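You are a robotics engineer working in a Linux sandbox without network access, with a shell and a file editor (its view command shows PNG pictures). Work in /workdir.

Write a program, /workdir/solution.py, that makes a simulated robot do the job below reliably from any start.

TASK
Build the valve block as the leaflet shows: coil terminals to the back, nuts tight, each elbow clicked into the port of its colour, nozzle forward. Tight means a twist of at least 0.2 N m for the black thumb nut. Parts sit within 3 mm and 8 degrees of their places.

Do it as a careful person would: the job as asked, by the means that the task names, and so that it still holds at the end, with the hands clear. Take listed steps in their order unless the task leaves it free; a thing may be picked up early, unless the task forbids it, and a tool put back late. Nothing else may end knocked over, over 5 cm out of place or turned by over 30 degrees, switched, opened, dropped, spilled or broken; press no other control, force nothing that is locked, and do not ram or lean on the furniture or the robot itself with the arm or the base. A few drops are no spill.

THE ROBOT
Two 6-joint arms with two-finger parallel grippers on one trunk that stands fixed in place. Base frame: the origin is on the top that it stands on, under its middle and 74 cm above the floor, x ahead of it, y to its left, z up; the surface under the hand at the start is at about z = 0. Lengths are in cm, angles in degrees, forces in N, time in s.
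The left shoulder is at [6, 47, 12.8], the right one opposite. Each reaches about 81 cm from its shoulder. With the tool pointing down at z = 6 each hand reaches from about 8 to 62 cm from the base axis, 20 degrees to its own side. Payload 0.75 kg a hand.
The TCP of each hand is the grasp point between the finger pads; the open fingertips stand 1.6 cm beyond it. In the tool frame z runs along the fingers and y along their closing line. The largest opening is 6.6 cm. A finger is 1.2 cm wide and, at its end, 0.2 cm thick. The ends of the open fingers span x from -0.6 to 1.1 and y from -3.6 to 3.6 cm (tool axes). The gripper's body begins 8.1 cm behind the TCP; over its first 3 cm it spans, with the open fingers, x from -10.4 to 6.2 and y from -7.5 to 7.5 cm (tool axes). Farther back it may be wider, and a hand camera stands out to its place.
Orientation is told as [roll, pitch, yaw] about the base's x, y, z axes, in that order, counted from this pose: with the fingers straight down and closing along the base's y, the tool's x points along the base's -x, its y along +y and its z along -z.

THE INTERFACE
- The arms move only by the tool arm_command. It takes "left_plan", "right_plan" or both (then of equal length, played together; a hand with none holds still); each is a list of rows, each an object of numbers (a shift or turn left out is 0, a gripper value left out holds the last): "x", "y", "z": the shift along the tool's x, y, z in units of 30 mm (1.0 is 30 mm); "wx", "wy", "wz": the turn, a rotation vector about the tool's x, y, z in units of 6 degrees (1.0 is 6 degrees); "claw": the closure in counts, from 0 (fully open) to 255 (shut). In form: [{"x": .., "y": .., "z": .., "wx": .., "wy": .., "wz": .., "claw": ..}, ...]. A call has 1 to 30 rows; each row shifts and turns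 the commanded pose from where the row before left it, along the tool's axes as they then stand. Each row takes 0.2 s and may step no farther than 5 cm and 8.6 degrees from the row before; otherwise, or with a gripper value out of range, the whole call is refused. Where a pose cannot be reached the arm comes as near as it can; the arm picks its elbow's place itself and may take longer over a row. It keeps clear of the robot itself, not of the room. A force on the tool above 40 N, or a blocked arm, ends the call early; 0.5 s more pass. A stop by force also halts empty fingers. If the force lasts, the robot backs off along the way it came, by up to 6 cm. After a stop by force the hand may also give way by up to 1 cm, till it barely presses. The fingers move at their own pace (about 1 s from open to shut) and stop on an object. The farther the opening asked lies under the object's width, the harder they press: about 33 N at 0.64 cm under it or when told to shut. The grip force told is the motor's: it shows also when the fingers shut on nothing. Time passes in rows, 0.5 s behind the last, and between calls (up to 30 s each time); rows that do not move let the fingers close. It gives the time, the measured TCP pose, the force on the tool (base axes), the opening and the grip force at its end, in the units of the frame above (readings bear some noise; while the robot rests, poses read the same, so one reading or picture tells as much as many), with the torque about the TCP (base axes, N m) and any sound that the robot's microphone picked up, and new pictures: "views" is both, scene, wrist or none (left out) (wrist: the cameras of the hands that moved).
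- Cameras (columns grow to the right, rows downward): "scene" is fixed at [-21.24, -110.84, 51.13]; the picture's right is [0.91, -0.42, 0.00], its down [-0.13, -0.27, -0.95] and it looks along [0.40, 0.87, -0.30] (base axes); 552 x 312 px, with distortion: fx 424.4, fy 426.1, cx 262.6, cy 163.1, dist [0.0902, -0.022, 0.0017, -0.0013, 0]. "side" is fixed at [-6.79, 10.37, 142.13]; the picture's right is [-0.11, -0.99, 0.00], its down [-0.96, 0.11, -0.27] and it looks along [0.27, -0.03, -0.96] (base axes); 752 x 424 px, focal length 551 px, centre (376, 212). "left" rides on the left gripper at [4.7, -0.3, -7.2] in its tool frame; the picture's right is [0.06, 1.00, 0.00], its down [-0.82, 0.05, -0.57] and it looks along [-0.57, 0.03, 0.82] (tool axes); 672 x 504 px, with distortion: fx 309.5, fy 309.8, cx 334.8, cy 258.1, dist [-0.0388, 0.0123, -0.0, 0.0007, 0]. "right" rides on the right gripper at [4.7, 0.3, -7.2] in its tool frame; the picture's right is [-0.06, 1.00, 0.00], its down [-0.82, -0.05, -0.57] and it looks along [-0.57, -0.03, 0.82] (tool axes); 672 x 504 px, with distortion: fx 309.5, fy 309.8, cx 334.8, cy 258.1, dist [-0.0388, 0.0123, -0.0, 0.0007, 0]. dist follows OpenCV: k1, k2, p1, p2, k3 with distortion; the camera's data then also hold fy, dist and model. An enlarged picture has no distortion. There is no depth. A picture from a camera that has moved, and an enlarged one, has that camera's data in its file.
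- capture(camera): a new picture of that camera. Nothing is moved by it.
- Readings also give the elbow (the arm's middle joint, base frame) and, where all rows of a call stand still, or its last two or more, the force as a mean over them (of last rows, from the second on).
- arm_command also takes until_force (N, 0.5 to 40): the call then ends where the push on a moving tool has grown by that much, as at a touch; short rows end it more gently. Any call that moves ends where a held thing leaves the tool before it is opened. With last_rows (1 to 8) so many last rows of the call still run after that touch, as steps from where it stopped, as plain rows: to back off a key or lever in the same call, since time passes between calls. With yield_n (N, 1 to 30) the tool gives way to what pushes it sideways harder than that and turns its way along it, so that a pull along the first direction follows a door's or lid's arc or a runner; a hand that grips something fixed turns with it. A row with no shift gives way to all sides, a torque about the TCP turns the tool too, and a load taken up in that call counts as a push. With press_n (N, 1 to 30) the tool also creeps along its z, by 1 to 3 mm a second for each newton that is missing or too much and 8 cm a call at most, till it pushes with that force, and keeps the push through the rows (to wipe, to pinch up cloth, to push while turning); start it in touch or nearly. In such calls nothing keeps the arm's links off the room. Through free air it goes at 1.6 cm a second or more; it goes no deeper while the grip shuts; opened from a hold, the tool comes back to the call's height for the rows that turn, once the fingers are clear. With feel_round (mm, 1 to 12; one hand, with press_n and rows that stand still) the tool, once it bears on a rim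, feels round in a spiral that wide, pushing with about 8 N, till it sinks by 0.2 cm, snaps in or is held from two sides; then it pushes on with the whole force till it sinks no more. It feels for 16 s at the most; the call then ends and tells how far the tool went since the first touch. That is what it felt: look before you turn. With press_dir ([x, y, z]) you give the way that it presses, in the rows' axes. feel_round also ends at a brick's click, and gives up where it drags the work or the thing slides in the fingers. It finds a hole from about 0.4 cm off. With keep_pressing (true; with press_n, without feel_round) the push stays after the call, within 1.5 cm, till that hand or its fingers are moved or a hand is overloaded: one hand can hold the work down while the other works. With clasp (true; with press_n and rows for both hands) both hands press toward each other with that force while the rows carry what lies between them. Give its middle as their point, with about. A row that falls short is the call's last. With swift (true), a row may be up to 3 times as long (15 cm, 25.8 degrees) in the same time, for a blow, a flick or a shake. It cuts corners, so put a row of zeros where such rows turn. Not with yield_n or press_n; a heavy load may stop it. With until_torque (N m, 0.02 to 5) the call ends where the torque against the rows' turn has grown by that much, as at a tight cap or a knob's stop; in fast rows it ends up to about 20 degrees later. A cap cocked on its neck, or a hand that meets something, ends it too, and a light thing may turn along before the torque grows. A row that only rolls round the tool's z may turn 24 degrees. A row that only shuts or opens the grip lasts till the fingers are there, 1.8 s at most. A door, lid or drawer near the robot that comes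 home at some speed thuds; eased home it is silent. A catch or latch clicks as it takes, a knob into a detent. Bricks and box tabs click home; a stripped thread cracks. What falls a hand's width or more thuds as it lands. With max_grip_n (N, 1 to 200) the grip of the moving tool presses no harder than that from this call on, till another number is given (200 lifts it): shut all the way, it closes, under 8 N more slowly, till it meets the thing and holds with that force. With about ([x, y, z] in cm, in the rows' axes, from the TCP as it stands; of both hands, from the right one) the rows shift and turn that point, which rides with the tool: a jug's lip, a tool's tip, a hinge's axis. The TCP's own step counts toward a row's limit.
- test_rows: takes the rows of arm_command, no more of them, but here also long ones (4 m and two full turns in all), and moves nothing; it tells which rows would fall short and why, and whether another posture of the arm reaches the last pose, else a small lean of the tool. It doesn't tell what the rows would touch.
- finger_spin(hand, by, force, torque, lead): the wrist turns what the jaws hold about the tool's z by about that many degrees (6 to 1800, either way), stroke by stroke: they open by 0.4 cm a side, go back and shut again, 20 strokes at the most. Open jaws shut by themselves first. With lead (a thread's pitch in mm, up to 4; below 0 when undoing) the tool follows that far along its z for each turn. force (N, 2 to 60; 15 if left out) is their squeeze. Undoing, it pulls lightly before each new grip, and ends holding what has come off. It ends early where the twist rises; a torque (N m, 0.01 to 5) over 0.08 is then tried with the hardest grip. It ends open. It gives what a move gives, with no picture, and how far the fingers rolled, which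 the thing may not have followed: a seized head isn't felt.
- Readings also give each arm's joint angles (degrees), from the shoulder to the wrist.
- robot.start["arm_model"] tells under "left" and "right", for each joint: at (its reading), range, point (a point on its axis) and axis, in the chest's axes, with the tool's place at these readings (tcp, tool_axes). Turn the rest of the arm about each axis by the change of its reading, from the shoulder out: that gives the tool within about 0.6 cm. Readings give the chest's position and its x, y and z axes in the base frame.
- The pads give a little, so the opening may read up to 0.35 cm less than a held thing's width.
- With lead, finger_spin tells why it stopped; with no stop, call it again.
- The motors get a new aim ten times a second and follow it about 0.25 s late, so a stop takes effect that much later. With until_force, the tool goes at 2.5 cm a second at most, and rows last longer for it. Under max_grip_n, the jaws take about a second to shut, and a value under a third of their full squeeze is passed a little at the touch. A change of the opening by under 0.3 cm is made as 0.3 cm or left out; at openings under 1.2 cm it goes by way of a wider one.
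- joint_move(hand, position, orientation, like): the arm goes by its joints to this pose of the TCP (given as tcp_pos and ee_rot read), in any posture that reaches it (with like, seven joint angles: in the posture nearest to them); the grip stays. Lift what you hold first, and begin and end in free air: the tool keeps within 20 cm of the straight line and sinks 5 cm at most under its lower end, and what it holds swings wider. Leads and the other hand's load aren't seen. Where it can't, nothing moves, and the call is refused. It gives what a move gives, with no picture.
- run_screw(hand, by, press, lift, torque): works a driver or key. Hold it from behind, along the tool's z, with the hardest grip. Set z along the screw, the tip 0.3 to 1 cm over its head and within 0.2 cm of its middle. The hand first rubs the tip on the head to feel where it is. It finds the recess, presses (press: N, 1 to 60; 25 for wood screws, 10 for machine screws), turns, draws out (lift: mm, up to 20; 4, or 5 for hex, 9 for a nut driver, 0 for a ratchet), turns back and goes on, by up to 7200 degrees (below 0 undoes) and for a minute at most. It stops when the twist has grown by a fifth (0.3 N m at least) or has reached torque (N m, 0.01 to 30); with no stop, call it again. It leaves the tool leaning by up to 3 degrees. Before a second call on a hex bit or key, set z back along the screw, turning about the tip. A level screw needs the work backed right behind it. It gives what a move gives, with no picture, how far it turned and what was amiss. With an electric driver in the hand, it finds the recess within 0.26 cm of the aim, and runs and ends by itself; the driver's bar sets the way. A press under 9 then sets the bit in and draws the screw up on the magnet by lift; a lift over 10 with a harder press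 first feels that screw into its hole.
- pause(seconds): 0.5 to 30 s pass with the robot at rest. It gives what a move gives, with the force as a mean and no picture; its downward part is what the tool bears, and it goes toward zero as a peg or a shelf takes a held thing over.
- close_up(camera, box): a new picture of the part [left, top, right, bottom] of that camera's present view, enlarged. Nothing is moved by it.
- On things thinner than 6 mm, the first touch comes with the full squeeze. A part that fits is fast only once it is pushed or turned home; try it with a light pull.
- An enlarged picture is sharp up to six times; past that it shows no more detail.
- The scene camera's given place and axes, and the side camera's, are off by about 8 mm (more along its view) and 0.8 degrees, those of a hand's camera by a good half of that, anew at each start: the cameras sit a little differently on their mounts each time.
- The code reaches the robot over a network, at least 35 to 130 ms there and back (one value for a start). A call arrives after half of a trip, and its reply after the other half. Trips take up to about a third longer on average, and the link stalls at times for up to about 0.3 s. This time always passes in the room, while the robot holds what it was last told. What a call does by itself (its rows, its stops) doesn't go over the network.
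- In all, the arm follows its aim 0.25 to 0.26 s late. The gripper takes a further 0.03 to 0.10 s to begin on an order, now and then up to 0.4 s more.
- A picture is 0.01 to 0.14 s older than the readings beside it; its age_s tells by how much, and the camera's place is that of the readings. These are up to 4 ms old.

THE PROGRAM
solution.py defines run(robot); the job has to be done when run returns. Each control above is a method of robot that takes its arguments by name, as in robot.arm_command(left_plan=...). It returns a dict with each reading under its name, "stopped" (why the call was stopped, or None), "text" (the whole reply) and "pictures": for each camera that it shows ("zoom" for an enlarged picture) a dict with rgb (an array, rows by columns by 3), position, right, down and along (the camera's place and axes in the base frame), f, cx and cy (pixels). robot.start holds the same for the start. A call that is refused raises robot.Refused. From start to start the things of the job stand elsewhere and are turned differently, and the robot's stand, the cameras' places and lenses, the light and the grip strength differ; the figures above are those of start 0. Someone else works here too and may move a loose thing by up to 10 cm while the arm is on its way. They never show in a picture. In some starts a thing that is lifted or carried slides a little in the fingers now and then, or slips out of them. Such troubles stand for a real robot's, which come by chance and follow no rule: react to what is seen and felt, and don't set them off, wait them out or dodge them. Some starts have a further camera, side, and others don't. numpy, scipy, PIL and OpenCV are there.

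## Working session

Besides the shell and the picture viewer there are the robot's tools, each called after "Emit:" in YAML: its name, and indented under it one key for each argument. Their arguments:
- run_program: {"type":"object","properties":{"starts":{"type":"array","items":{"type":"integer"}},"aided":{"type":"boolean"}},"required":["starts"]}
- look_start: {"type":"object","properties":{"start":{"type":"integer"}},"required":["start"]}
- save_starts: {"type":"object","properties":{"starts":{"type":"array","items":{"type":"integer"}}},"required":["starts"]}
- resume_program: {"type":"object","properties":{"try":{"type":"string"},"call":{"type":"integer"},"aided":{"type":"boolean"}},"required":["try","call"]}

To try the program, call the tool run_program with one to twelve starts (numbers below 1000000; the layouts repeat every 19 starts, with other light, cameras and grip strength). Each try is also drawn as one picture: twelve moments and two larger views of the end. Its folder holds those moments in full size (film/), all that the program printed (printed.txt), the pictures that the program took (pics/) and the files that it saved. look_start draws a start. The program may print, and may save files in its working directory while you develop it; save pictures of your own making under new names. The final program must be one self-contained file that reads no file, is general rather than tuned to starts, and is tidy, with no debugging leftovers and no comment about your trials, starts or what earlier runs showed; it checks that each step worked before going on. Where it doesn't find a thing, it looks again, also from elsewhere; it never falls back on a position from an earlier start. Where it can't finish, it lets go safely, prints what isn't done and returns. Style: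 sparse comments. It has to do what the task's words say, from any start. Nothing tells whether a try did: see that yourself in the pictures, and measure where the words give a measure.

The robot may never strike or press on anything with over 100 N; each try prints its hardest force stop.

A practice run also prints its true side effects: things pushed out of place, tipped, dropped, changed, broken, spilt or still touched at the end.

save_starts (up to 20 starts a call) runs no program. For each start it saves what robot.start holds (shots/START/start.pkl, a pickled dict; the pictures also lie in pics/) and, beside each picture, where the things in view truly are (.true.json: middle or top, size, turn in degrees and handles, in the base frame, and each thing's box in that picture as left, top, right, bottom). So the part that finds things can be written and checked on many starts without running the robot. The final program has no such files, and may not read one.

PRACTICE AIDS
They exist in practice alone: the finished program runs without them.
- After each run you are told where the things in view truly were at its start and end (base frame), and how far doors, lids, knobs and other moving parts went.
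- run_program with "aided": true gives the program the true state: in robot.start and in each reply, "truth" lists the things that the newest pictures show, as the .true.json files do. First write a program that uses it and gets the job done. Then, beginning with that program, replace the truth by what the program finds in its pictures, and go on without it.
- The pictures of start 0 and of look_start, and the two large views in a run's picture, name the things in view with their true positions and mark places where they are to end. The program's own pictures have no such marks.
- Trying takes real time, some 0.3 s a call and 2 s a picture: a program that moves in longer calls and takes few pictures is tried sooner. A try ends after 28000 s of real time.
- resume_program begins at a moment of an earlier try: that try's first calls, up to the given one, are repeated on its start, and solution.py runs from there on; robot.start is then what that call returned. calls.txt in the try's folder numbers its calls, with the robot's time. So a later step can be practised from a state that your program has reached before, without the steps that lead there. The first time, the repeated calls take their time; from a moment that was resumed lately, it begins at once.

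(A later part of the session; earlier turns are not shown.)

View /tmp/a.png

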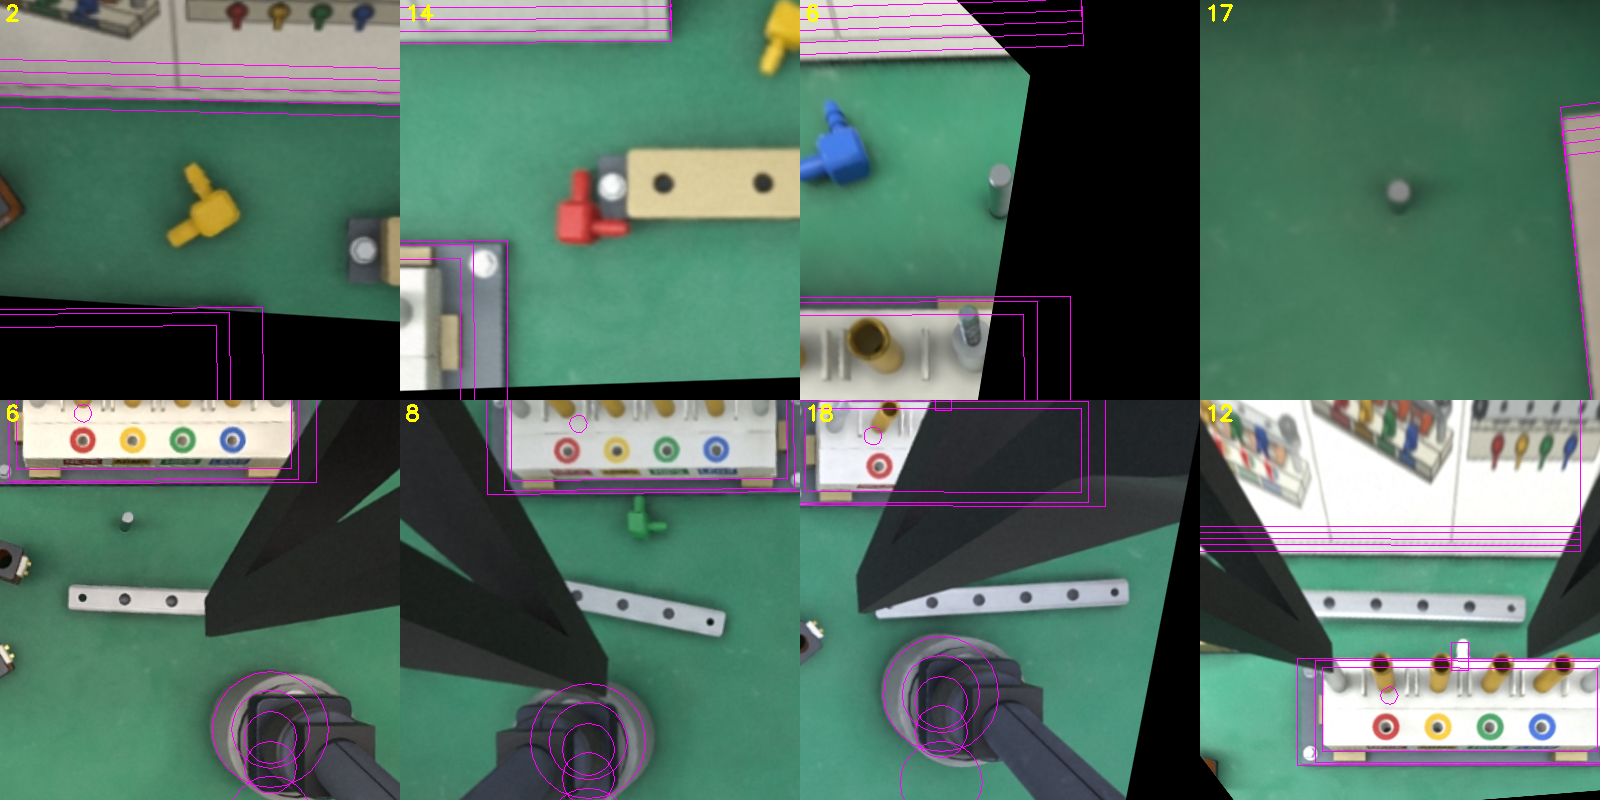

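```bash
cd /workdir/dev; ls -la; wc -l *.py; cat a_geo.py b_shape.py b2_things.py
```

```text
total 103044
drwxr-xr-x 2 agent agent     4096 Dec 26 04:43 .
drwxr-xr-x 7 agent agent     4096 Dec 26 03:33 ..
-rw-r--r-- 1 agent agent     4013 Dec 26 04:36 a_geo.py
-rw-r--r-- 1 agent agent     7615 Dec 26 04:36 b2_things.py
-rw-r--r-- 1 agent agent     3540 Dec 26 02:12 b_shape.py
-rw-r--r-- 1 agent agent 49959680 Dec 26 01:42 ba1.pkl
-rw-r--r-- 1 agent agent     2768 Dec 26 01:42 ba1.py
-rw-r--r-- 1 agent agent 48938543 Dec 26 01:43 ba2.pkl
-rw-r--r-- 1 agent agent     3440 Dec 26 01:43 ba2.py
-rw-r--r-- 1 agent agent     2050 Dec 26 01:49 ba3.py
-rw-r--r-- 1 agent agent     4207 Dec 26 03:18 c2_find.py
-rw-r--r-- 1 agent agent     9486 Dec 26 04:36 c_view.py
-rw-r--r-- 1 agent agent    16904 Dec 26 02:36 cal.pkl
-rw-r--r-- 1 agent agent     1209 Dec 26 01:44 cal1.py
-rw-r--r-- 1 agent agent     2204 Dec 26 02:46 d2_ground.py
-rw-r--r-- 1 agent agent    13704 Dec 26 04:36 d_arm.py
-rw-r--r-- 1 agent agent      925 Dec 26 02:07 dbg.py
-rw-r--r-- 1 agent agent     3111 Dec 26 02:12 dims.py
-rw-r--r-- 1 agent agent     2308 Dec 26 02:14 dims2.py
-rw-r--r-- 1 agent agent      937 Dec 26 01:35 e1.py
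-rw-r--r-- 1 agent agent     1017 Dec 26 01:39 e2.py
-rw-r--r-- 1 agent agent     2280 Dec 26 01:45 e3.py
-rw-r--r-- 1 agent agent     2707 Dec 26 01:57 e4.py
-rw-r--r-- 1 agent agent     4091 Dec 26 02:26 e_data.py
-rw-r--r-- 1 agent agent     1232 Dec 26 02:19 e_probe.py
-rw-r--r-- 1 agent agent     7839 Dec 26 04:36 f_bench.py
-rw-r--r-- 1 agent agent   116555 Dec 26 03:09 found.pkl
-rw-r--r-- 1 agent agent   314641 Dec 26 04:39 found0.pkl
-rw-r--r-- 1 agent agent   315001 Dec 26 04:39 found1.pkl
-rw-r--r-- 1 agent agent   315590 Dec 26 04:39 found10.pkl
-rw-r--r-- 1 agent agent   315958 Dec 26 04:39 found11.pkl
-rw-r--r-- 1 agent agent   314598 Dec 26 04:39 found12.pkl
-rw-r--r-- 1 agent agent   315810 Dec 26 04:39 found13.pkl
-rw-r--r-- 1 agent agent   315241 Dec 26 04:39 found14.pkl
-rw-r--r-- 1 agent agent   315497 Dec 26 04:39 found15.pkl
-rw-r--r-- 1 agent agent   314955 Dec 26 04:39 found16.pkl
-rw-r--r-- 1 agent agent   315609 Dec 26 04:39 found17.pkl
-rw-r--r-- 1 agent agent   314057 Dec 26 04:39 found18.pkl
-rw-r--r-- 1 agent agent   315171 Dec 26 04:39 found2.pkl
-rw-r--r-- 1 agent agent   316149 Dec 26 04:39 found3.pkl
-rw-r--r-- 1 agent agent   315622 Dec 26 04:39 found4.pkl
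-rw-r--r-- 1 agent agent   315763 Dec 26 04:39 found5.pkl
-rw-r--r-- 1 agent agent   316166 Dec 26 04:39 found6.pkl
-rw-r--r-- 1 agent agent   314105 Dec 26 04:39 found7.pkl
-rw-r--r-- 1 agent agent   314811 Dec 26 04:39 found8.pkl
-rw-r--r-- 1 agent agent   314969 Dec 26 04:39 found9.pkl
-rw-r--r-- 1 agent agent     5311 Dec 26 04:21 g_plan.py
-rw-r--r-- 1 agent agent    15784 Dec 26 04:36 h_job.py
-rw-r--r-- 1 agent agent     3070 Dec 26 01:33 kin.py
-rwxr-xr-x 1 agent agent      316 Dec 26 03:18 mk.sh
-rw-r--r-- 1 agent agent     2984 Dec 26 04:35 off.py
-rw-r--r-- 1 agent agent        3 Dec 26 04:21 opt.json
-rw-r--r-- 1 agent agent   161288 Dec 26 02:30 sight.pkl
-rw-r--r-- 1 agent agent     4232 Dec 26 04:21 spy.py
-rw-r--r-- 1 agent agent      677 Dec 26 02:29 t1.py
-rw-r--r-- 1 agent agent      552 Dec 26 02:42 t10.py
-rw-r--r-- 1 agent agent      846 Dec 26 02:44 t11.py
-rw-r--r-- 1 agent agent     1258 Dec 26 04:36 t12.py
-rw-r--r-- 1 agent agent      589 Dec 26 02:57 t13.py
-rw-r--r-- 1 agent agent      728 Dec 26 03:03 t14.py
-rw-r--r-- 1 agent agent     1555 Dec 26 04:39 t15.py
-rw-r--r-- 1 agent agent      655 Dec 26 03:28 t16.py
-rw-r--r-- 1 agent agent      409 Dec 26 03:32 t17.py
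-rw-r--r-- 1 agent agent      332 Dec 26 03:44 t18.py
-rw-r--r-- 1 agent agent      578 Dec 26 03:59 t19.py
-rw-r--r-- 1 agent agent     1071 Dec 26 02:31 t2.py
-rw-r--r-- 1 agent agent      887 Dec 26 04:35 t20.py
-rw-r--r-- 1 agent agent      650 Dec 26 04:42 t21.py
-rw-r--r-- 1 agent agent      783 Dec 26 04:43 t22.py
-rw-r--r-- 1 agent agent      979 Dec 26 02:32 t3.py
-rw-r--r-- 1 agent agent     1133 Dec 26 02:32 t4.py
-rw-r--r-- 1 agent agent      755 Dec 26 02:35 t5.py
-rw-r--r-- 1 agent agent      572 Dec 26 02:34 t6.py
-rw-r--r-- 1 agent agent      938 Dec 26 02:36 t7.py
-rw-r--r-- 1 agent agent      536 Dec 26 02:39 t8.py
-rw-r--r-- 1 agent agent     1635 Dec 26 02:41 t9.py
-rw-r--r-- 1 agent agent     2513 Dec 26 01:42 vis0.py
-rw-r--r-- 1 agent agent     1476 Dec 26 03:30 x1.py
-rw-r--r-- 1 agent agent      803 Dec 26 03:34 x2.py
-rw-r--r-- 1 agent agent     1364 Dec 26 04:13 x3.py
   135 a_geo.py
   131 b2_things.py
    82 b_shape.py
    50 ba1.py
    57 ba2.py
    32 ba3.py
    75 c2_find.py
   178 c_view.py
    20 cal1.py
    45 d2_ground.py
   265 d_arm.py
    16 dbg.py
    42 dims.py
    30 dims2.py
    15 e1.py
    19 e2.py
    41 e3.py
    51 e4.py
    79 e_data.py
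    22 e_probe.py
   142 f_bench.py
    92 g_plan.py
   322 h_job.py
    64 kin.py
    53 off.py
    75 spy.py
    13 t1.py
    14 t10.py
    13 t11.py
    16 t12.py
    10 t13.py
    11 t14.py
    25 t15.py
     9 t16.py
     5 t17.py
     8 t18.py
    11 t19.py
    17 t2.py
    16 t20.py
    10 t21.py
    11 t22.py
    21 t3.py
    23 t4.py
    17 t5.py
    12 t6.py
    16 t7.py
     8 t8.py
    25 t9.py
    43 vis0.py
    27 x1.py
    18 x2.py
    37 x3.py
  2569 total
"""Builds the air valve block with the two wrist cameras. Lengths are in cm, angles in degrees."""
import itertools

import cv2
import numpy as np
from scipy.optimize import least_squares, lsq_linear
from scipy.spatial import ConvexHull
from scipy.spatial.transform import Rotation

DOWN = np.diag([-1.0, 1.0, -1.0])


class Trouble(Exception):
    pass


# ---------------------------------------------------------------- geometry

def turn(axis, deg):
    a = np.radians(np.asarray(deg, float))
    i, j = (axis + 1) % 3, (axis + 2) % 3
    R = np.zeros(a.shape + (3, 3))
    R[..., axis, axis] = 1
    R[..., i, i] = R[..., j, j] = np.cos(a)
    R[..., j, i], R[..., i, j] = np.sin(a), -np.sin(a)
    return R


def rx(deg):
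    return turn(0, deg)


def ry(deg):
    return turn(1, deg)


def rz(deg):
    return turn(2, deg)


def rot(vec):
    return cv2.Rodrigues(np.radians(np.asarray(vec, float)))[0]


def rotvec(R):
    return np.degrees(Rotation.from_matrix(R).as_rotvec())


def frame(p=(0, 0, 0), R=np.eye(3)):
    p = np.asarray(p, float)
    T = np.zeros(np.broadcast_shapes(p.shape[:-1], R.shape[:-2]) + (4, 4))
    T[..., :3, :3], T[..., :3, 3], T[..., 3, 3] = R, p, 1
    return T


def inv(T):
    R = np.swapaxes(T[..., :3, :3], -1, -2)
    return frame(-np.einsum('...ij,...j->...i', R, T[..., :3, 3]), R)


def at(T, P):
    return np.asarray(P, float) @ T[:3, :3].T + T[:3, 3]


def twist(d):
    return frame(d[:3], rot(d[3:6]))


def offset(A, B):
    D = inv(A) @ B
    return np.r_[D[:3, 3], rotvec(D[:3, :3])]


def drift(A, B, point):
    """How far a point that rides with the pose shifts in x and y, and how far the pose turns about the upright."""
    return np.r_[(at(B, point) - at(A, point))[:2], rotvec(B[:3, :3] @ A[:3, :3].T)[2]]


def raised(T, dz):
    return frame((0, 0, dz)) @ T


def heading(v):
    return np.degrees(np.arctan2(v[..., 1], v[..., 0]))


def wrap(deg):
    return (deg + 180) % 360 - 180


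def norm(v):
    return np.linalg.norm(v, axis=-1)


def tool(p, yaw=0.0, pitch=0.0, roll=0.0):
    return frame(p, rz(yaw) @ ry(pitch) @ rx(roll) @ DOWN)


def between(A, B, t):
    return frame(A[:3, 3] + t * (B[:3, 3] - A[:3, 3]), A[:3, :3] @ rot(t * offset(A, B)[3:]))


class Chain:
    """Waist, shoulder, elbow and a three-axis wrist."""

    def __init__(self, model, chest):
        pts = np.array(model['point']) + chest
        self.shoulder = pts[1]
        upper = pts[3] - pts[1]
        self.links = norm(upper), norm(pts[5] - pts[3]), norm(model['tcp'] + np.array(chest) - pts[5])
        self.crook = np.degrees(np.arctan2(norm(upper[:2]), upper[2])) - model['at'][1]
        self.limits = np.array(model['range'])[[0, 1, 3, 4, 5, 6]]

    def points(self, q):
        base = rz(q[..., 0])
        fore = base @ ry(q[..., 1] + q[..., 2])
        elbow = self.shoulder + self.links[0] * (base @ ry(q[..., 1] + self.crook))[..., 2]
        return elbow, elbow + self.links[1] * fore[..., 2], fore @ rz(q[..., 3]) @ ry(q[..., 4]) @ rz(q[..., 5])

    def fk(self, q):
        _, wrist, R = self.points(np.asarray(q, float))
        return frame(wrist + self.links[2] * R[..., 2], R)

    def ik(self, T):
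        """Joint angles, and by how much the wrist lies inside the arm's reach."""
        a, b, c = self.links
        w = T[..., :3, 3] - c * T[..., :3, 2] - self.shoulder
        d = np.minimum(norm(w), a + b - 1e-6)
        bend = np.degrees(np.arccos(np.clip((d * d - a * a - b * b) / (2 * a * b), -1, 1)))
        upper = np.degrees(np.arctan2(norm(w[..., :2]), w[..., 2])
                           - np.arccos(np.clip((d * d + a * a - b * b) / (2 * a * d), -1, 1)))
        W = np.swapaxes(rz(heading(w)) @ ry(upper + bend), -1, -2) @ T[..., :3, :3]
        wrist = np.degrees([np.arctan2(W[..., 1, 2], W[..., 0, 2]), np.arccos(np.clip(W[..., 2, 2], -1, 1)),
                            np.arctan2(W[..., 2, 1], -W[..., 2, 0])])
        return np.stack([heading(w), upper - self.crook, bend + self.crook, *wrist], -1), a + b - norm(w)


# ---------------------------------------------------------------- shapes

# How the logarithm of the colour changes on crossing an edge inward.
INK = {name: np.array(v) / max(norm(np.array(v, float)), 1) for name, v in dict(
    any=(0, 0, 0), dark=(-1, -1, -1), light=(1, 1, 1), grey=(2, -1, 0), orange=(1, 0, -1),
    red=(2, -1, -1), yellow=(1, 1, -2), green=(-1, 2, -1), blue=(-1, -1, 2)).items()}


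class Solid:
    """A convex body."""

    def __init__(self, points, ink='any'):
        hull = ConvexHull(points)
        self.points, self.ink = hull.points[hull.vertices], ink
        self.planes = np.unique(hull.equations.round(4), axis=0)

    def hides(self, eye, P, grow, far=1):
        gap = -(self.planes[:, :3] @ eye + self.planes[:, 3] - grow)
        rate = (P - eye) @ self.planes[:, :3].T
        t = gap / np.where(np.abs(rate) < 1e-9, 1e-9, rate)
        return np.where(rate < 0, t, 0).max(1) < np.where(rate >= 0, t, far).min(1).clip(max=far)

    def outline(self, eye):
        rays = self.points - eye
        ahead, across, _ = np.linalg.svd(rays.mean(0)[None])[2]
        flat = np.c_[rays @ across, rays @ np.cross(across, ahead)] / (rays @ ahead)[:, None]
        flat[:, 0] *= np.sign(ahead @ rays[0])
        return self.points[cv2.convexHull((flat * 500).astype(np.float32), returnPoints=False)[:, 0]]


def loop(centre, radius, n=32):
    return centre + np.reshape(radius, (-1, 1)) * rz(np.arange(n) * 360 / n)[..., 0]


def oblong(x, y, z, cut=0.0):
    corners = [(x[1], y[1] - cut), (x[1] - cut, y[1]), (x[0] + cut, y[1]), (x[0], y[1] - cut),
               (x[0], y[0] + cut), (x[0] + cut, y[0]), (x[1] - cut, y[0]), (x[1], y[0] + cut)]
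    return np.c_[corners, np.full(8, z)][::1 if cut else 2]


def lathe(profile, ink='any', T=np.eye(4)):
    return Solid(at(T, np.vstack([loop((0, 0, z), r, 24) for r, z in profile])), ink)


def box(x, y, z, ink='any', cut=0.0, bevel=0.0):
    inner = np.add(x, (bevel, -bevel)), np.add(y, (bevel, -bevel))
    return Solid(np.vstack([oblong(*inner, h, max(cut - bevel, 0)) for h in z]
                           + [oblong(x, y, h, cut) for h in (z[0] + bevel, z[1] - bevel)]), ink)


def along(polygon, step):
    """Points and directions along a closed polygon."""
    side = np.roll(polygon, -1, 0) - polygon
    length = norm(side)
    ends = np.cumsum(length)
    s = np.arange(step / 2, ends[-1], step)
    i = np.searchsorted(ends, s)
    direction = side[i] / length[i, None]
    return polygon[i] + (s - ends[i] + length[i])[:, None] * direction, direction


class Shape:
    """Convex solids, and marks: polygons that run anticlockwise round the normal of their face."""

    def __init__(self, solids, marks=(), step=0.12):
        self.solids, self.marks, self.step = solids, marks, step

    def edges(self, eye):
        """Points of the outlines and marks that are seen from the eye, their directions and inks."""
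        lines = [(solid.outline(eye), solid.ink, solid) for solid in self.solids]
        lines += [(P, ink, None) for P, ink in self.marks if np.cross(P[1] - P[0], P[2] - P[1]) @ (eye - P[0]) > 0]
        out = []
        for polygon, ink, own in lines:
            P, D = along(polygon, self.step)
            seen = np.ones(len(P), bool)
            for solid in self.solids:
                if solid is not own:
                    seen &= ~solid.hides(eye, P, -0.02, 9 if own and solid.ink == ink else 1)
            out.append(np.c_[P, D, np.tile(INK[ink], (len(P), 1))][seen])
        return np.hsplit(np.vstack(out), 3)


# ---------------------------------------------------------------- the things on the bench

TOP, PORT_X, TUBE_X, ROW, STUDS = 3.0, -2.45, 0.856, (6, 2, -2, -6), (9.6, -9.6)
COLOURS = 'red', 'yellow', 'green', 'blue'
TIP, WIDE = 1.6, 6.62  # the fingertips' place along the tool, and their widest opening
PAD, BACK = np.array([0.3, 0, TIP - 0.5]), frame((0, 0, -3))


def block_shape(ports):
    solids = [lathe([(0.736, 0), (0.736, 2.64), (0.68, 2.7)], 'yellow', frame((TUBE_X, y, TOP))) for y in ROW]
    for y in STUDS:
        solids += [lathe(profile, 'any', frame((TUBE_X, y, 0)))
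                   for profile in ([(0.7, TOP), (0.7, 5.8)], [(0.3, 5.8), (0.3, 8.3), (0.22, 8.4)])]
    marks = [(loop((PORT_X, y, TOP), r), ink) for y, colour in zip(ROW, ports)
             for r, ink in ((1.041, colour), (0.565, 'any'))]
    return Shape(solids, marks, 0.2)


BLOCK_BULK = [box((-5.1, 4), (-13.8, 13.8), (0, 1)), box((-4.8, 3.8), (-12.3, 12.3), (0, 1.9)),
              box((-3.9, 3.2), (-11.7, 11.7), (0, TOP)), box((3, 5.4), (-0.7, 0.7), (0, 2.3))]
RACK_BULK = [box((-1.55, 1.55), (-8.25, 8.25), (0, 1.8)), box((-1.5, 1.5), (-9.9, 9.9), (0, 0.9))]
TENT = [box((z / 2.8 - 0.9, 18.9 - z / 2.8), (-21.2, 21.2), (0, z + 1.5)) for z in np.arange(0, 26, 1.5)]
MAST = [lathe([(r, 0), (r, z)], T=frame((x, 0, 0)))
        for x, r, z in ((0, 4.9, 7.5), (0, 3.3, 12), (-0.7, 2.2, 18), (-3.2, 2.2, 27), (-7.5, 3.5, 60))]
FEET = [lathe([(r, 0), (r, z)]) for r, z in ((11.5, 2), (8, 10), (5.5, 25))] + [box((-21, -5), (-7, 7), (0, 7))]
HOLES = np.array([(0, y, 1.8) for y in (6.6, 2.2, -2.2, -6.6)])


class Kind:
    """What a part looks like, how it can lie and where it can be pinched."""

    def __init__(self, name, count, shape, patches, pinches=(), rests=((rz(0), 0),), folds=1, step=15, pad=PAD[0], white=None):
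        self.name, self.count, self.shape, self.patches, self.white = name, count, shape, patches, white
        self.points = np.vstack([P for P, _ in patches] + [solid.points for solid in shape.solids])
        self.middle = (self.points.min(0) + self.points.max(0)) / 2
        self.radius = norm(self.points - self.middle).max()
        self.spread = np.ptp(patches[-1][0], axis=0).max() / 4
        self.rests = [(self.resting(R), odd) for R, odd in rests]
        self.height = at(self.rests[0][0], self.points)[:, 2].max()
        self.twins, self.turns = frame(R=rz(np.arange(folds) * 360 / folds)), range(0, 360 // folds, step)
        grasps = [(frame(centre, R @ ry(tilt) @ rz(flip)) @ frame((-pad, 0, -PAD[2])), width, cost)
                  for centre, R, width, cost in pinches for tilt in range(0, 360, 10) for flip in (0, 180)]
        self.grasps, self.widths, self.costs = (np.array([grasp[i] for grasp in grasps]) for i in range(3))

    def resting(self, R):
        T = frame(R=R) @ frame(-self.middle)
        return raised(T, -at(T, self.points)[:, 2].min())

    def whiteness(self, view, pose):
        return 0 if self.white is None else view.read(view.rgb, at(pose, self.white)).min(1).mean() / 255


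def plunger_kind():
    body = lathe([(0.51, 0.3), (0.51, 2.62), (0.435, 2.7)], 'dark')
    tip, top = lathe([(0.36, 0), (0.36, 0.2)], 'dark'), loop((0, 0, 2.7), 0.435)
    return Kind('plunger', 4, Shape([body, tip], [(top, 'grey')], 0.05), [(body.points, ''), (top, 'light')],
                [((0, 0, 2.1), rz(0), 1.02, 0)], folds=24)


def coil_kind():
    flanges = [box((-1.4, 1.4), (-1.4, 1.4), z, 'dark', 0.14, 0.05) for z in ((0, 0.2), (2.6, 2.8))]
    body = box((-1.28, 1.28), (-1.28, 1.28), (0.2, 2.6), 'orange', 0.22)
    terminal = box((1.3, 1.9), (-0.8, 0.8), (1.7, 2.7), 'light')
    marks = [(P * (1, s, s) + (0, 0, 1.4), ink) for s in (1, -1)
             for P, ink in ((loop((0, 0, 1.4), 0.795), 'dark'), (oblong((-1.35, 1.35), (-1.35, 1.35), 1.4, 0.1), 'light'))]
    patches = [(body.points, 'orange red wood dark'), (terminal.points, 'light wood yellow')]
    patches += [(flange.points, 'dark orange red') for flange in flanges]
    return Kind('coil', 4, Shape(flanges + [body, terminal], marks), patches,
                [((0, 0, 2.3), rz(0), 2.8, 0), ((0.25, 0, 2.2), rz(90), 3.3, 4)],
                white=oblong((1.55, 1.75), (-0.5, 0.5), 2.7, 0.05))


def bar_kind():
    body = box((-1.1, 1.1), (-10.8, 10.8), (0, 0.9), 'any', 0.25, 0.04)
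    top = oblong((-1.06, 1.06), (-10.76, 10.76), 0.9, 0.25)
    marks = [(loop((0, y, 0.9), 0.355 if y in STUDS else 0.5), 'dark') for y in STUDS + ROW]
    return Kind('bar', 1, Shape([body], marks + [(top, 'grey')], 0.15), [(body.points, ''), (top, 'light dark')],
                [((0, y, 0.65), rz(90), 2.2, abs(y) / 3) for y in (0, 3, -3, 6, -6)], folds=2, step=3)


def nut_kind():
    rim = loop((0, 0, 1.5), 1.385 - 0.13 * np.abs(np.sin(np.arange(96) * np.pi / 12)) ** 1.4, 96)
    knob, hub = Solid(np.vstack([rim, rim - (0, 0, 1.03)]), 'dark'), loop((0, 0, 0), 0.7)
    return Kind('nut', 2, Shape([knob], [(rim, 'grey'), (loop((0, 0, 1.5), 0.355), 'dark')], 0.08),
                [(np.vstack([knob.points, hub]), ''), (rim, 'dark')], [((0, 0, 1.1), rz(22.5), 2.6, 0)], folds=8, pad=0)


def elbow_kind(colour):
    nozzle = frame((0, 0, 1.1), ry(-90))
    solids = [box((-0.8, 0.8), (-0.8, 0.8), (0, 1.9), colour, 0.25, 0.25), lathe([(0.29, -1.4), (0.4, -1.25), (0.4, 0.1)], colour)]
    solids += [lathe(profile, colour, nozzle) for profile in (
        [(0.32, 0.7), (0.32, 1.4)], [(0.41, 1.3), (0.32, 1.8)], [(0.41, 1.8), (0.275, 2.4)])]
    return Kind(colour + ' elbow', 1, Shape(solids, step=0.08), [(solid.points, colour) for solid in solids[::-1]],
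                [((0, 0, 1), rz(0), 1.6, 0), ((-0.8, 0, 1.1), rz(90), 3.2, 0.5), ((0, 0, 0.25), rx(90), 3.3, 1)],
                [(rx(90), 0), (rx(-90), 0), (ry(90), 0.08), (rx(180), 0.12)])


def rack_shape(pitch, bore, top):
    holes = [(loop((0, k * pitch, top), bore), 'dark') for k in (-1.5, -0.5, 0.5, 1.5)]
    return Shape([], holes + [(oblong((-1.52, 1.52), (-1.5 * pitch - 1.68, 1.5 * pitch + 1.68), top), 'any')])


PLUNGER, COIL, BAR, NUT = plunger_kind(), coil_kind(), bar_kind(), nut_kind()
ELBOW_RACK, PLUNGER_RACK = rack_shape(4.4, 0.43, 1.8), rack_shape(4.2, 0.56, 1.4)
RACK = Kind('rack', 2, ELBOW_RACK, [(RACK_BULK[0].points, ''), (ELBOW_RACK.marks[-1][0], 'wood')], folds=2, step=5)
ELBOWS = {colour: elbow_kind(colour) for colour in COLOURS}


def fingers(opening):
    return [Solid(np.vstack([oblong((-0.2, 0.82), (0, 0.16), TIP), oblong((-1.83, 1.74), (0.445, 2.2), -3.05)])
                  * (1, s, 1) + (0, s * opening / 2, 0), 'dark') for s in (1, -1)]


def finger_roots(opening):
    return [Solid(np.vstack([oblong((-1.9, 1.8), (0.4, 2.3), -3), oblong((-2.6, 2.6), (0.5, 5.5), -4.2),
                             oblong((-2.6, 3.4), (0.5, 5.5), -7)]) * (1, s, 1) + (0, s * opening / 2, 0))
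            for s in (1, -1)]


def hand_points(opening):
    """Points on the fingers, and on the rest of the hand."""
    half = opening / 2
    tips = [(x, s * (half + y), TIP - d) for s in (1, -1) for d in (0, 0.5, 1, 1.7, 2.6, 3.6, 4.6)
            for x in np.linspace(-0.22 - 0.35 * d, 0.8 + 0.2 * d, 3) for y in (0.1 * d, 0.16 + 0.42 * d)]
    body = [(x, s * (half + y), -5) for s in (1, -1) for x in (-2.4, 0.4, 3.3) for y in (0.5, 2.2, 4)]
    body += [(x, y, -8.1) for x in (-2.2, 2.2) for y in np.linspace(-7.5, 7.5, 9)]
    body += [(x, y, z) for y in (-2.4, -0.8, 0.8, 2.4) for x, z in (
        (4, -7.3), (5.5, -7.3), (6.3, -8.4), (-5, -10), (-8, -9.8), (-10.6, -9.4), (-11.4, -12.3))]
    return np.array(tips), np.vstack([body] + [loop((0, 0, z), 4.5, 10) for z in (-13, -18, -23)])
```

```bash
cd /workdir/dev; cat c_view.py c2_find.py
```

```text
# ---------------------------------------------------------------- pictures

# Colours as logarithms of red and of blue over green, once the mat's has been brought to its own.
PALETTE = [('mat', -0.57, -0.25), ('mat', -0.76, -0.29), ('mat', -0.38, -0.16), ('dark', 0, 0), ('dark', -0.08, 0.05),
           ('wood', 0.14, -0.3), ('red', 0.55, -0.05), ('red', 1, -0.1), ('orange', 0.6, -0.75), ('orange', 0.95, -0.7),
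           ('yellow', 0.2, -1.35), ('yellow', 0.1, -0.9), ('green', -0.85, -0.48), ('green', -0.58, -0.48),
           ('blue', -0.5, 0.45)]
LABELS = 'unseen', 'mat', 'dark', 'light', 'wood', 'orange', *COLOURS


def colour_table():
    grid = np.stack(np.meshgrid(*[np.arange(-2, 2, 0.025)] * 2, indexing='ij'), -1)
    nearest = np.argmin([norm(grid - entry[1:]) for entry in PALETTE], 0)
    return np.array([LABELS.index(entry[0]) for entry in PALETTE], np.uint8)[nearest]


COLOUR_TABLE = colour_table()
EXACT = cv2.INTER_NEAREST | cv2.WARP_INVERSE_MAP


def among(labels, names):
    return np.isin(np.arange(len(LABELS)), [LABELS.index(name) for name in names.split()])[labels]


class View:
    """An undistorted picture, with the camera's pose and the solids that stand in its way."""

    def __init__(self, picture):
        rgb, self.f, self.centre = picture['rgb'], picture['f'], np.array([picture['cx'], picture['cy']])
        if 'dist' in picture:
            lens = [np.array([[self.f, 0, picture['cx']], [0, fy, picture['cy']], [0, 0, 1]])
                    for fy in (picture['fy'], self.f)]
            rgb = cv2.undistort(rgb, lens[0], np.array(picture['dist']), None, lens[1])
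        self.rgb = cv2.GaussianBlur(rgb.astype(np.float32), (0, 0), 0.7)
        self.size, self.raw = np.array(rgb.shape[1::-1]), rgb
        self.pose = camera_pose(picture)
        self.screens = []
        logs = np.log(self.rgb + 6)
        self.chroma = logs[..., ::2] - logs[..., 1:2]

    @property
    def eye(self):
        return self.pose[:3, 3]

    def pixels(self, P):
        P = at(inv(self.pose), P)
        return P[..., :2] / np.maximum(P[..., 2:], 1e-3) * self.f + self.centre

    def on_plane(self, uv, z):
        uv = (np.asarray(uv, float) - self.centre) / self.f
        ray = np.concatenate([uv, np.ones_like(uv[..., :1])], -1) @ self.pose[:3, :3].T
        return self.eye + ray * ((z - self.eye[2]) / np.minimum(ray[..., 2:], -1e-3))

    def read(self, image, P):
        u, v = np.moveaxis(np.clip(self.pixels(P) + 0.5, 0, self.size - 1).astype(int), -1, 0)
        return image[v, u]

    def shows(self, P, border=3):
        uv = self.pixels(P)
        seen = ((uv > border) & (uv < self.size - 1 - border)).all(-1)
        for T, solid in self.screens:
            seen[seen] = ~solid.hides(at(inv(T), self.eye), at(inv(T), P[seen]), 0.03)
        return seen

    def label(self, screens=()):
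        """Names the colour of each pixel; hidden ones and those seen at a glancing angle stay unseen."""
        chroma, green = self.chroma[::4, ::4], self.rgb[::4, ::4, 1]
        mat = (chroma[..., 0] < -0.3) & (np.abs(chroma[..., 1] + 0.24) < 0.2) & (green > 40)
        cast, light = (np.median(chroma[mat], 0) - PALETTE[0][1:], np.median(green[mat])) if mat.any() else (0, 130)
        i = np.clip((self.chroma - cast + 2) * 40 + 0.5, 0, 159).astype(int)
        self.labels = COLOUR_TABLE[i[..., 0], i[..., 1]]
        self.labels[among(self.labels, 'dark') & (self.rgb[..., 1] > 0.9 * light)] = LABELS.index('light')
        u, v = np.meshgrid(*[(np.arange(n, dtype=np.float32) - c) / self.f for n, c in zip(self.size, self.centre)])
        up = self.pose[2]
        self.labels[(u * up[0] + v * up[1] + up[2] > -0.4 * np.sqrt(u * u + v * v + 1)) | ~self.rgb.any(2)] = 0
        self.labels[self.silhouette(self.screens + list(screens))] = 0

    def silhouette(self, solids):
        mask = np.zeros(self.labels.shape, np.uint8)
        for T, solid in solids:
            P = at(inv(self.pose) @ T, solid.points)
            front, back = P[P[:, 2] > 0.5], P[P[:, 2] <= 0.5, None]
            if len(front):
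                cuts = front + (back - front) * (front[:, 2:] - 0.5) / (front - back)[..., 2:]
                P = np.vstack([front, cuts.reshape(-1, 3)])
                cv2.fillConvexPoly(mask, cv2.convexHull(np.int32(P[:, :2] / P[:, 2:] * self.f + self.centre)), 1)
        return cv2.dilate(mask, np.ones((5, 5))) > 0

    def homography(self, corner, cell):
        """From a level grid, with x down the rows and y along them, to the picture."""
        lens = np.array([[self.f, 0, self.centre[0]], [0, self.f, self.centre[1]], [0, 0, 1]])
        return lens @ inv(self.pose)[:3] @ np.array([[0, cell, corner[0]], [cell, 0, corner[1]], [0, 0, corner[2]], [0, 0, 1]])

    def flat(self, corner, cell, size):
        return cv2.warpPerspective(self.labels, self.homography(corner, cell), size[::-1], flags=EXACT)

    def find_edges(self, P, D, ink, reach):
        """For points on an edge: the best step in colour across it, within so many pixels."""
        uv = self.pixels(P)
        t = self.pixels(P + 0.01 * D) - uv
        t /= norm(t)[:, None] + 1e-12
        n = t[:, ::-1] * (-1, 1)
        s = np.arange(-int(reach) - 2, int(reach) + 2.1, 0.5)
        line = (uv[:, None] + s[:, None] * n[:, None]).astype(np.float32)
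        colour = sum(cv2.remap(self.rgb, line + np.float32(k * t[:, None]), None, cv2.INTER_LINEAR,
                               borderMode=cv2.BORDER_REPLICATE) for k in (-1, 0, 1)) / 3
        step, s = norm(colour[:, 3:-1] - colour[:, 1:-3]), s[3:-3]
        change = np.log((colour[:, :-6] + 15) / (colour[:, 6:] + 15))
        match = np.where(ink.any(1)[:, None], np.einsum('nsc,nc->ns', change, ink), norm(change))
        match *= (step[:, 1:-1] >= step[:, :-2]) & (step[:, 1:-1] >= step[:, 2:])
        i, k = np.argmax(match.clip(max=0.6) * np.exp(-(s / reach) ** 2), 1), np.arange(len(P))
        a, b, c = step[k, i], step[k, i + 1], step[k, i + 2]
        shift = s[i] + 0.25 * np.clip((a - c) / (a - 2 * b + c - 1e-9), -1, 1)
        return uv + shift[:, None] * n, n, np.clip((match[k, i] - 0.03) / 0.12, 0, 1)


def camera_pose(picture):
    axes = np.c_[picture['right'], picture['down'], picture['along']]
    return frame(picture['position'], Rotation.from_matrix(axes).as_matrix())


class Fit:
    """A shape's pose drawn onto the edges in pictures. It may move about the pivot by about `spread`."""

    def __init__(self, views, shape, pose, spread, reach, pivot=None):
        pivot = frame(pose[:3, 3]) if pivot is None else pivot
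        local, prior, d = inv(pivot) @ pose, np.diag(1 / np.square(spread)), np.zeros(6)
        self.pose, self.score, self.count, self.info = pose, 0.0, 0, np.zeros((6, 6))
        for share in (1, 1, 0.7, 0.5, 0.3, 0.2, 0.1, 0):
            matches = []
            for view in views:
                P, D, ink = shape.edges(at(inv(self.pose), view.eye))
                seen = view.shows(at(self.pose, P))
                if seen.sum() > 5:
                    P, D = P[seen], D[seen] @ self.pose[:3, :3].T
                    scale = view.f / norm(at(self.pose, P.mean(0)) - view.eye)
                    span = max(2.0, 0.04 * scale, share * reach * scale)
                    blur = max(0.8, 0.022 * scale)
                    matches.append((view, P, span, *view.find_edges(at(self.pose, P), D, ink[seen], span)))
            if not matches:
                return
            for _ in range(3):
                J, error, weight, span = np.hsplit(np.vstack([self.rows(pivot, d, *m) for m in matches]), (6, 7, 8))
                trust = weight / (1 + (error / (0.25 * span)) ** 2) * (2 / span) ** 0.5
                self.info = J.T @ (J * trust)
                A = np.linalg.cholesky(self.info + prior)
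                b = np.linalg.solve(A, self.info @ d - (J.T @ (trust * error))[:, 0])
                d = lsq_linear(A.T, b, np.outer((-2.5, 2.5), spread), 'bvls').x
                self.pose = pivot @ twist(d) @ local
        self.count, self.score, self.moved = len(error), np.mean(weight / (1 + (error / blur) ** 4)), d

    def rows(self, pivot, d, view, P, span, found, normal, weight):
        X = at(self.pose, P)
        uv = view.pixels(X)
        slope = np.c_[normal * view.f, -((uv - view.centre) * normal).sum(1)] / at(inv(view.pose), X)[:, 2:]
        slope = slope @ view.pose[:3, :3].T @ pivot[:3, :3]
        spin = np.radians(np.cross(at(inv(pivot), X) - d[:3], slope))
        return np.c_[slope, spin, ((uv - found) * normal).sum(1), weight, np.full(len(P), span)]


def weighting(info, floor):
    """The matrix that scales a pose's misfit by how sure the fit was; it is never surer than `floor`."""
    return np.linalg.cholesky(np.linalg.inv(np.linalg.inv(info + 1e-3 * np.eye(6)) + np.diag(np.square(floor)))).T


def find_rings(view):
    """The colours and centres of what looks like the ring round a port."""
    vivid = (norm(view.chroma) > 0.3) & (view.rgb.max(2) > 50)
    _, _, stats, centres = cv2.connectedComponentsWithStats(vivid.astype(np.uint8))
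    rings = []
    for p in view.on_plane(centres[stats[:, 4] > 40], TOP):
        band, rim = loop(p, 0.8), loop(p, 1.35)
        if view.shows(band).all() and view.read(vivid, band).mean() > 0.8 and view.read(vivid, rim).mean() < 0.2:
            hue = heading(np.median(view.read(view.chroma, band), 0))
            rings.append((COLOURS[np.argmin(np.abs(wrap(hue - np.array([-5, -80, -155, 125]))))], p))
    return rings


# ---------------------------------------------------------------- finding things

CORNER, CELL, SIZE = np.array([-15.0, -65.0]), 0.2, (475, 650)
GRID = CORNER + CELL * np.moveaxis(np.indices(SIZE), 0, -1)


def share(views, names, z):
    """For each cell of the bench: which share of the pictures shows these colours at this height."""
    flats = np.array([view.flat((*CORNER, z), CELL, SIZE) for view in views])
    return (among(flats, names).sum(0) / ((flats > 0).sum(0) + 0.2)).astype(np.float32)


def peaks(image, least, apart):
    n = 2 * int(apart / CELL) + 1
    cells = np.argwhere((image >= cv2.dilate(image, np.ones((n, n)))) & (image > least))
    kept = []
    for cell in sorted(cells, key=lambda cell: -image[tuple(cell)]):
        if all(norm(cell - other) * CELL > apart for other in kept):
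            kept.append(cell)
    return [CORNER + CELL * cell for cell in kept]


def find_tent(bare, block):
    """The middle of the leaflet's front edge: where the bare mat ends behind the block."""
    stencil = np.pad(np.full((40, 210), -1, np.float32), ((8, 0), (8, 8)), constant_values=2)
    options = []
    for yaw in np.arange(-21, 21.1, 1.5):
        T = block @ frame(R=rz(yaw)) @ frame((5, -50, 0))
        warp = np.c_[T[1::-1, 1::-1], (T[1::-1, 3] - CORNER[::-1]) / CELL]
        turned = cv2.warpAffine(bare.astype(np.float32), warp, (500, 130), flags=cv2.WARP_INVERSE_MAP, borderValue=0.5)
        _, score, _, (j, i) = cv2.minMaxLoc(cv2.matchTemplate(turned, stencil, cv2.TM_CCORR))
        options.append((score, T @ frame(((i + 8) * CELL, (j + 113) * CELL, 0))))
    return max(options, key=lambda option: option[0])[1]


def nearest(views, point, count=3):
    seeing = [view for view in views if view.shows(point[None])[0]]
    return sorted(seeing, key=lambda view: norm(view.eye - point) ** 2 / view.eye[2])[:count]


def match(kind, spot, views, rests, roam):
    """The poses near a spot, best first, in which the part's colours fit the pictures."""
    centre, cell = np.r_[spot, at(rests[0][0], kind.points)[:, 2].max() - 0.4], np.clip(kind.radius / 18, 0.08, 0.22)
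    half, slide = int((kind.radius + 0.7) / cell), int(roam / cell)
    paints = sorted({names for _, names in kind.patches})
    sheets = []
    for view in nearest(views, centre, None):
        labels = view.flat(centre - np.array([1, 1, 0]) * (half + slide) * cell, cell, (2 * (half + slide) + 1,) * 2)
        if labels[half + slide, half + slide] and len(sheets) < 3:
            layers = [among(labels, names) for names in paints + [kind.patches[-1][1]]]
            sheets.append((view.eye, np.float32(layers + [labels > 0])))
    found = []
    for (rest, odd), yaw in itertools.product(rests, kind.turns) if sheets else ():
        T = frame((*spot, 0), rz(yaw)) @ rest
        patches = [at(T, P) for P, _ in kind.patches]
        total = weight = 0
        for eye, layers in sheets:
            canvas = np.zeros((2 * half + 1,) * 2, np.uint8)
            for i in np.argsort([-norm(P.mean(0) - eye) for P in patches]):
                P = eye + (patches[i] - eye) * (centre[2] - eye[2]) / (patches[i][:, 2:] - eye[2])
                rim = cv2.convexHull(np.int32(((P - centre)[:, 1::-1] / cell + half) * 16))
                cv2.fillConvexPoly(canvas, rim, paints.index(kind.patches[i][1]) + 1, shift=4)
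            outside = cv2.distanceTransform(np.uint8(canvas == 0), cv2.DIST_L2, 3) * cell
            masks = [(canvas == i + 1) * bool(names) for i, names in enumerate(paints)]
            masks += [(outside > 0.15) & (outside < 0.8), np.any(masks, 0)]
            *hits, stray, seen = (cv2.matchTemplate(layer, np.float32(mask), cv2.TM_CCORR) for layer, mask in zip(layers, masks))
            part = seen / (masks[-1].sum() + 1)
            overlap = part * sum(hits) / (0.6 * seen + 0.4 * masks[-1].sum() + 2 * stray + 1)
            total += overlap + 2 * cv2.dilate(overlap, np.ones((5, 5)))
            weight += part + 2 * cv2.dilate(part, np.ones((5, 5)))
        _, score, _, (j, i) = cv2.minMaxLoc(total / (weight + 0.03))
        found.append((score - odd, frame(((i - slide) * cell, (j - slide) * cell, 0)) @ T))
    return sorted(found, key=lambda pair: -pair[0])
```

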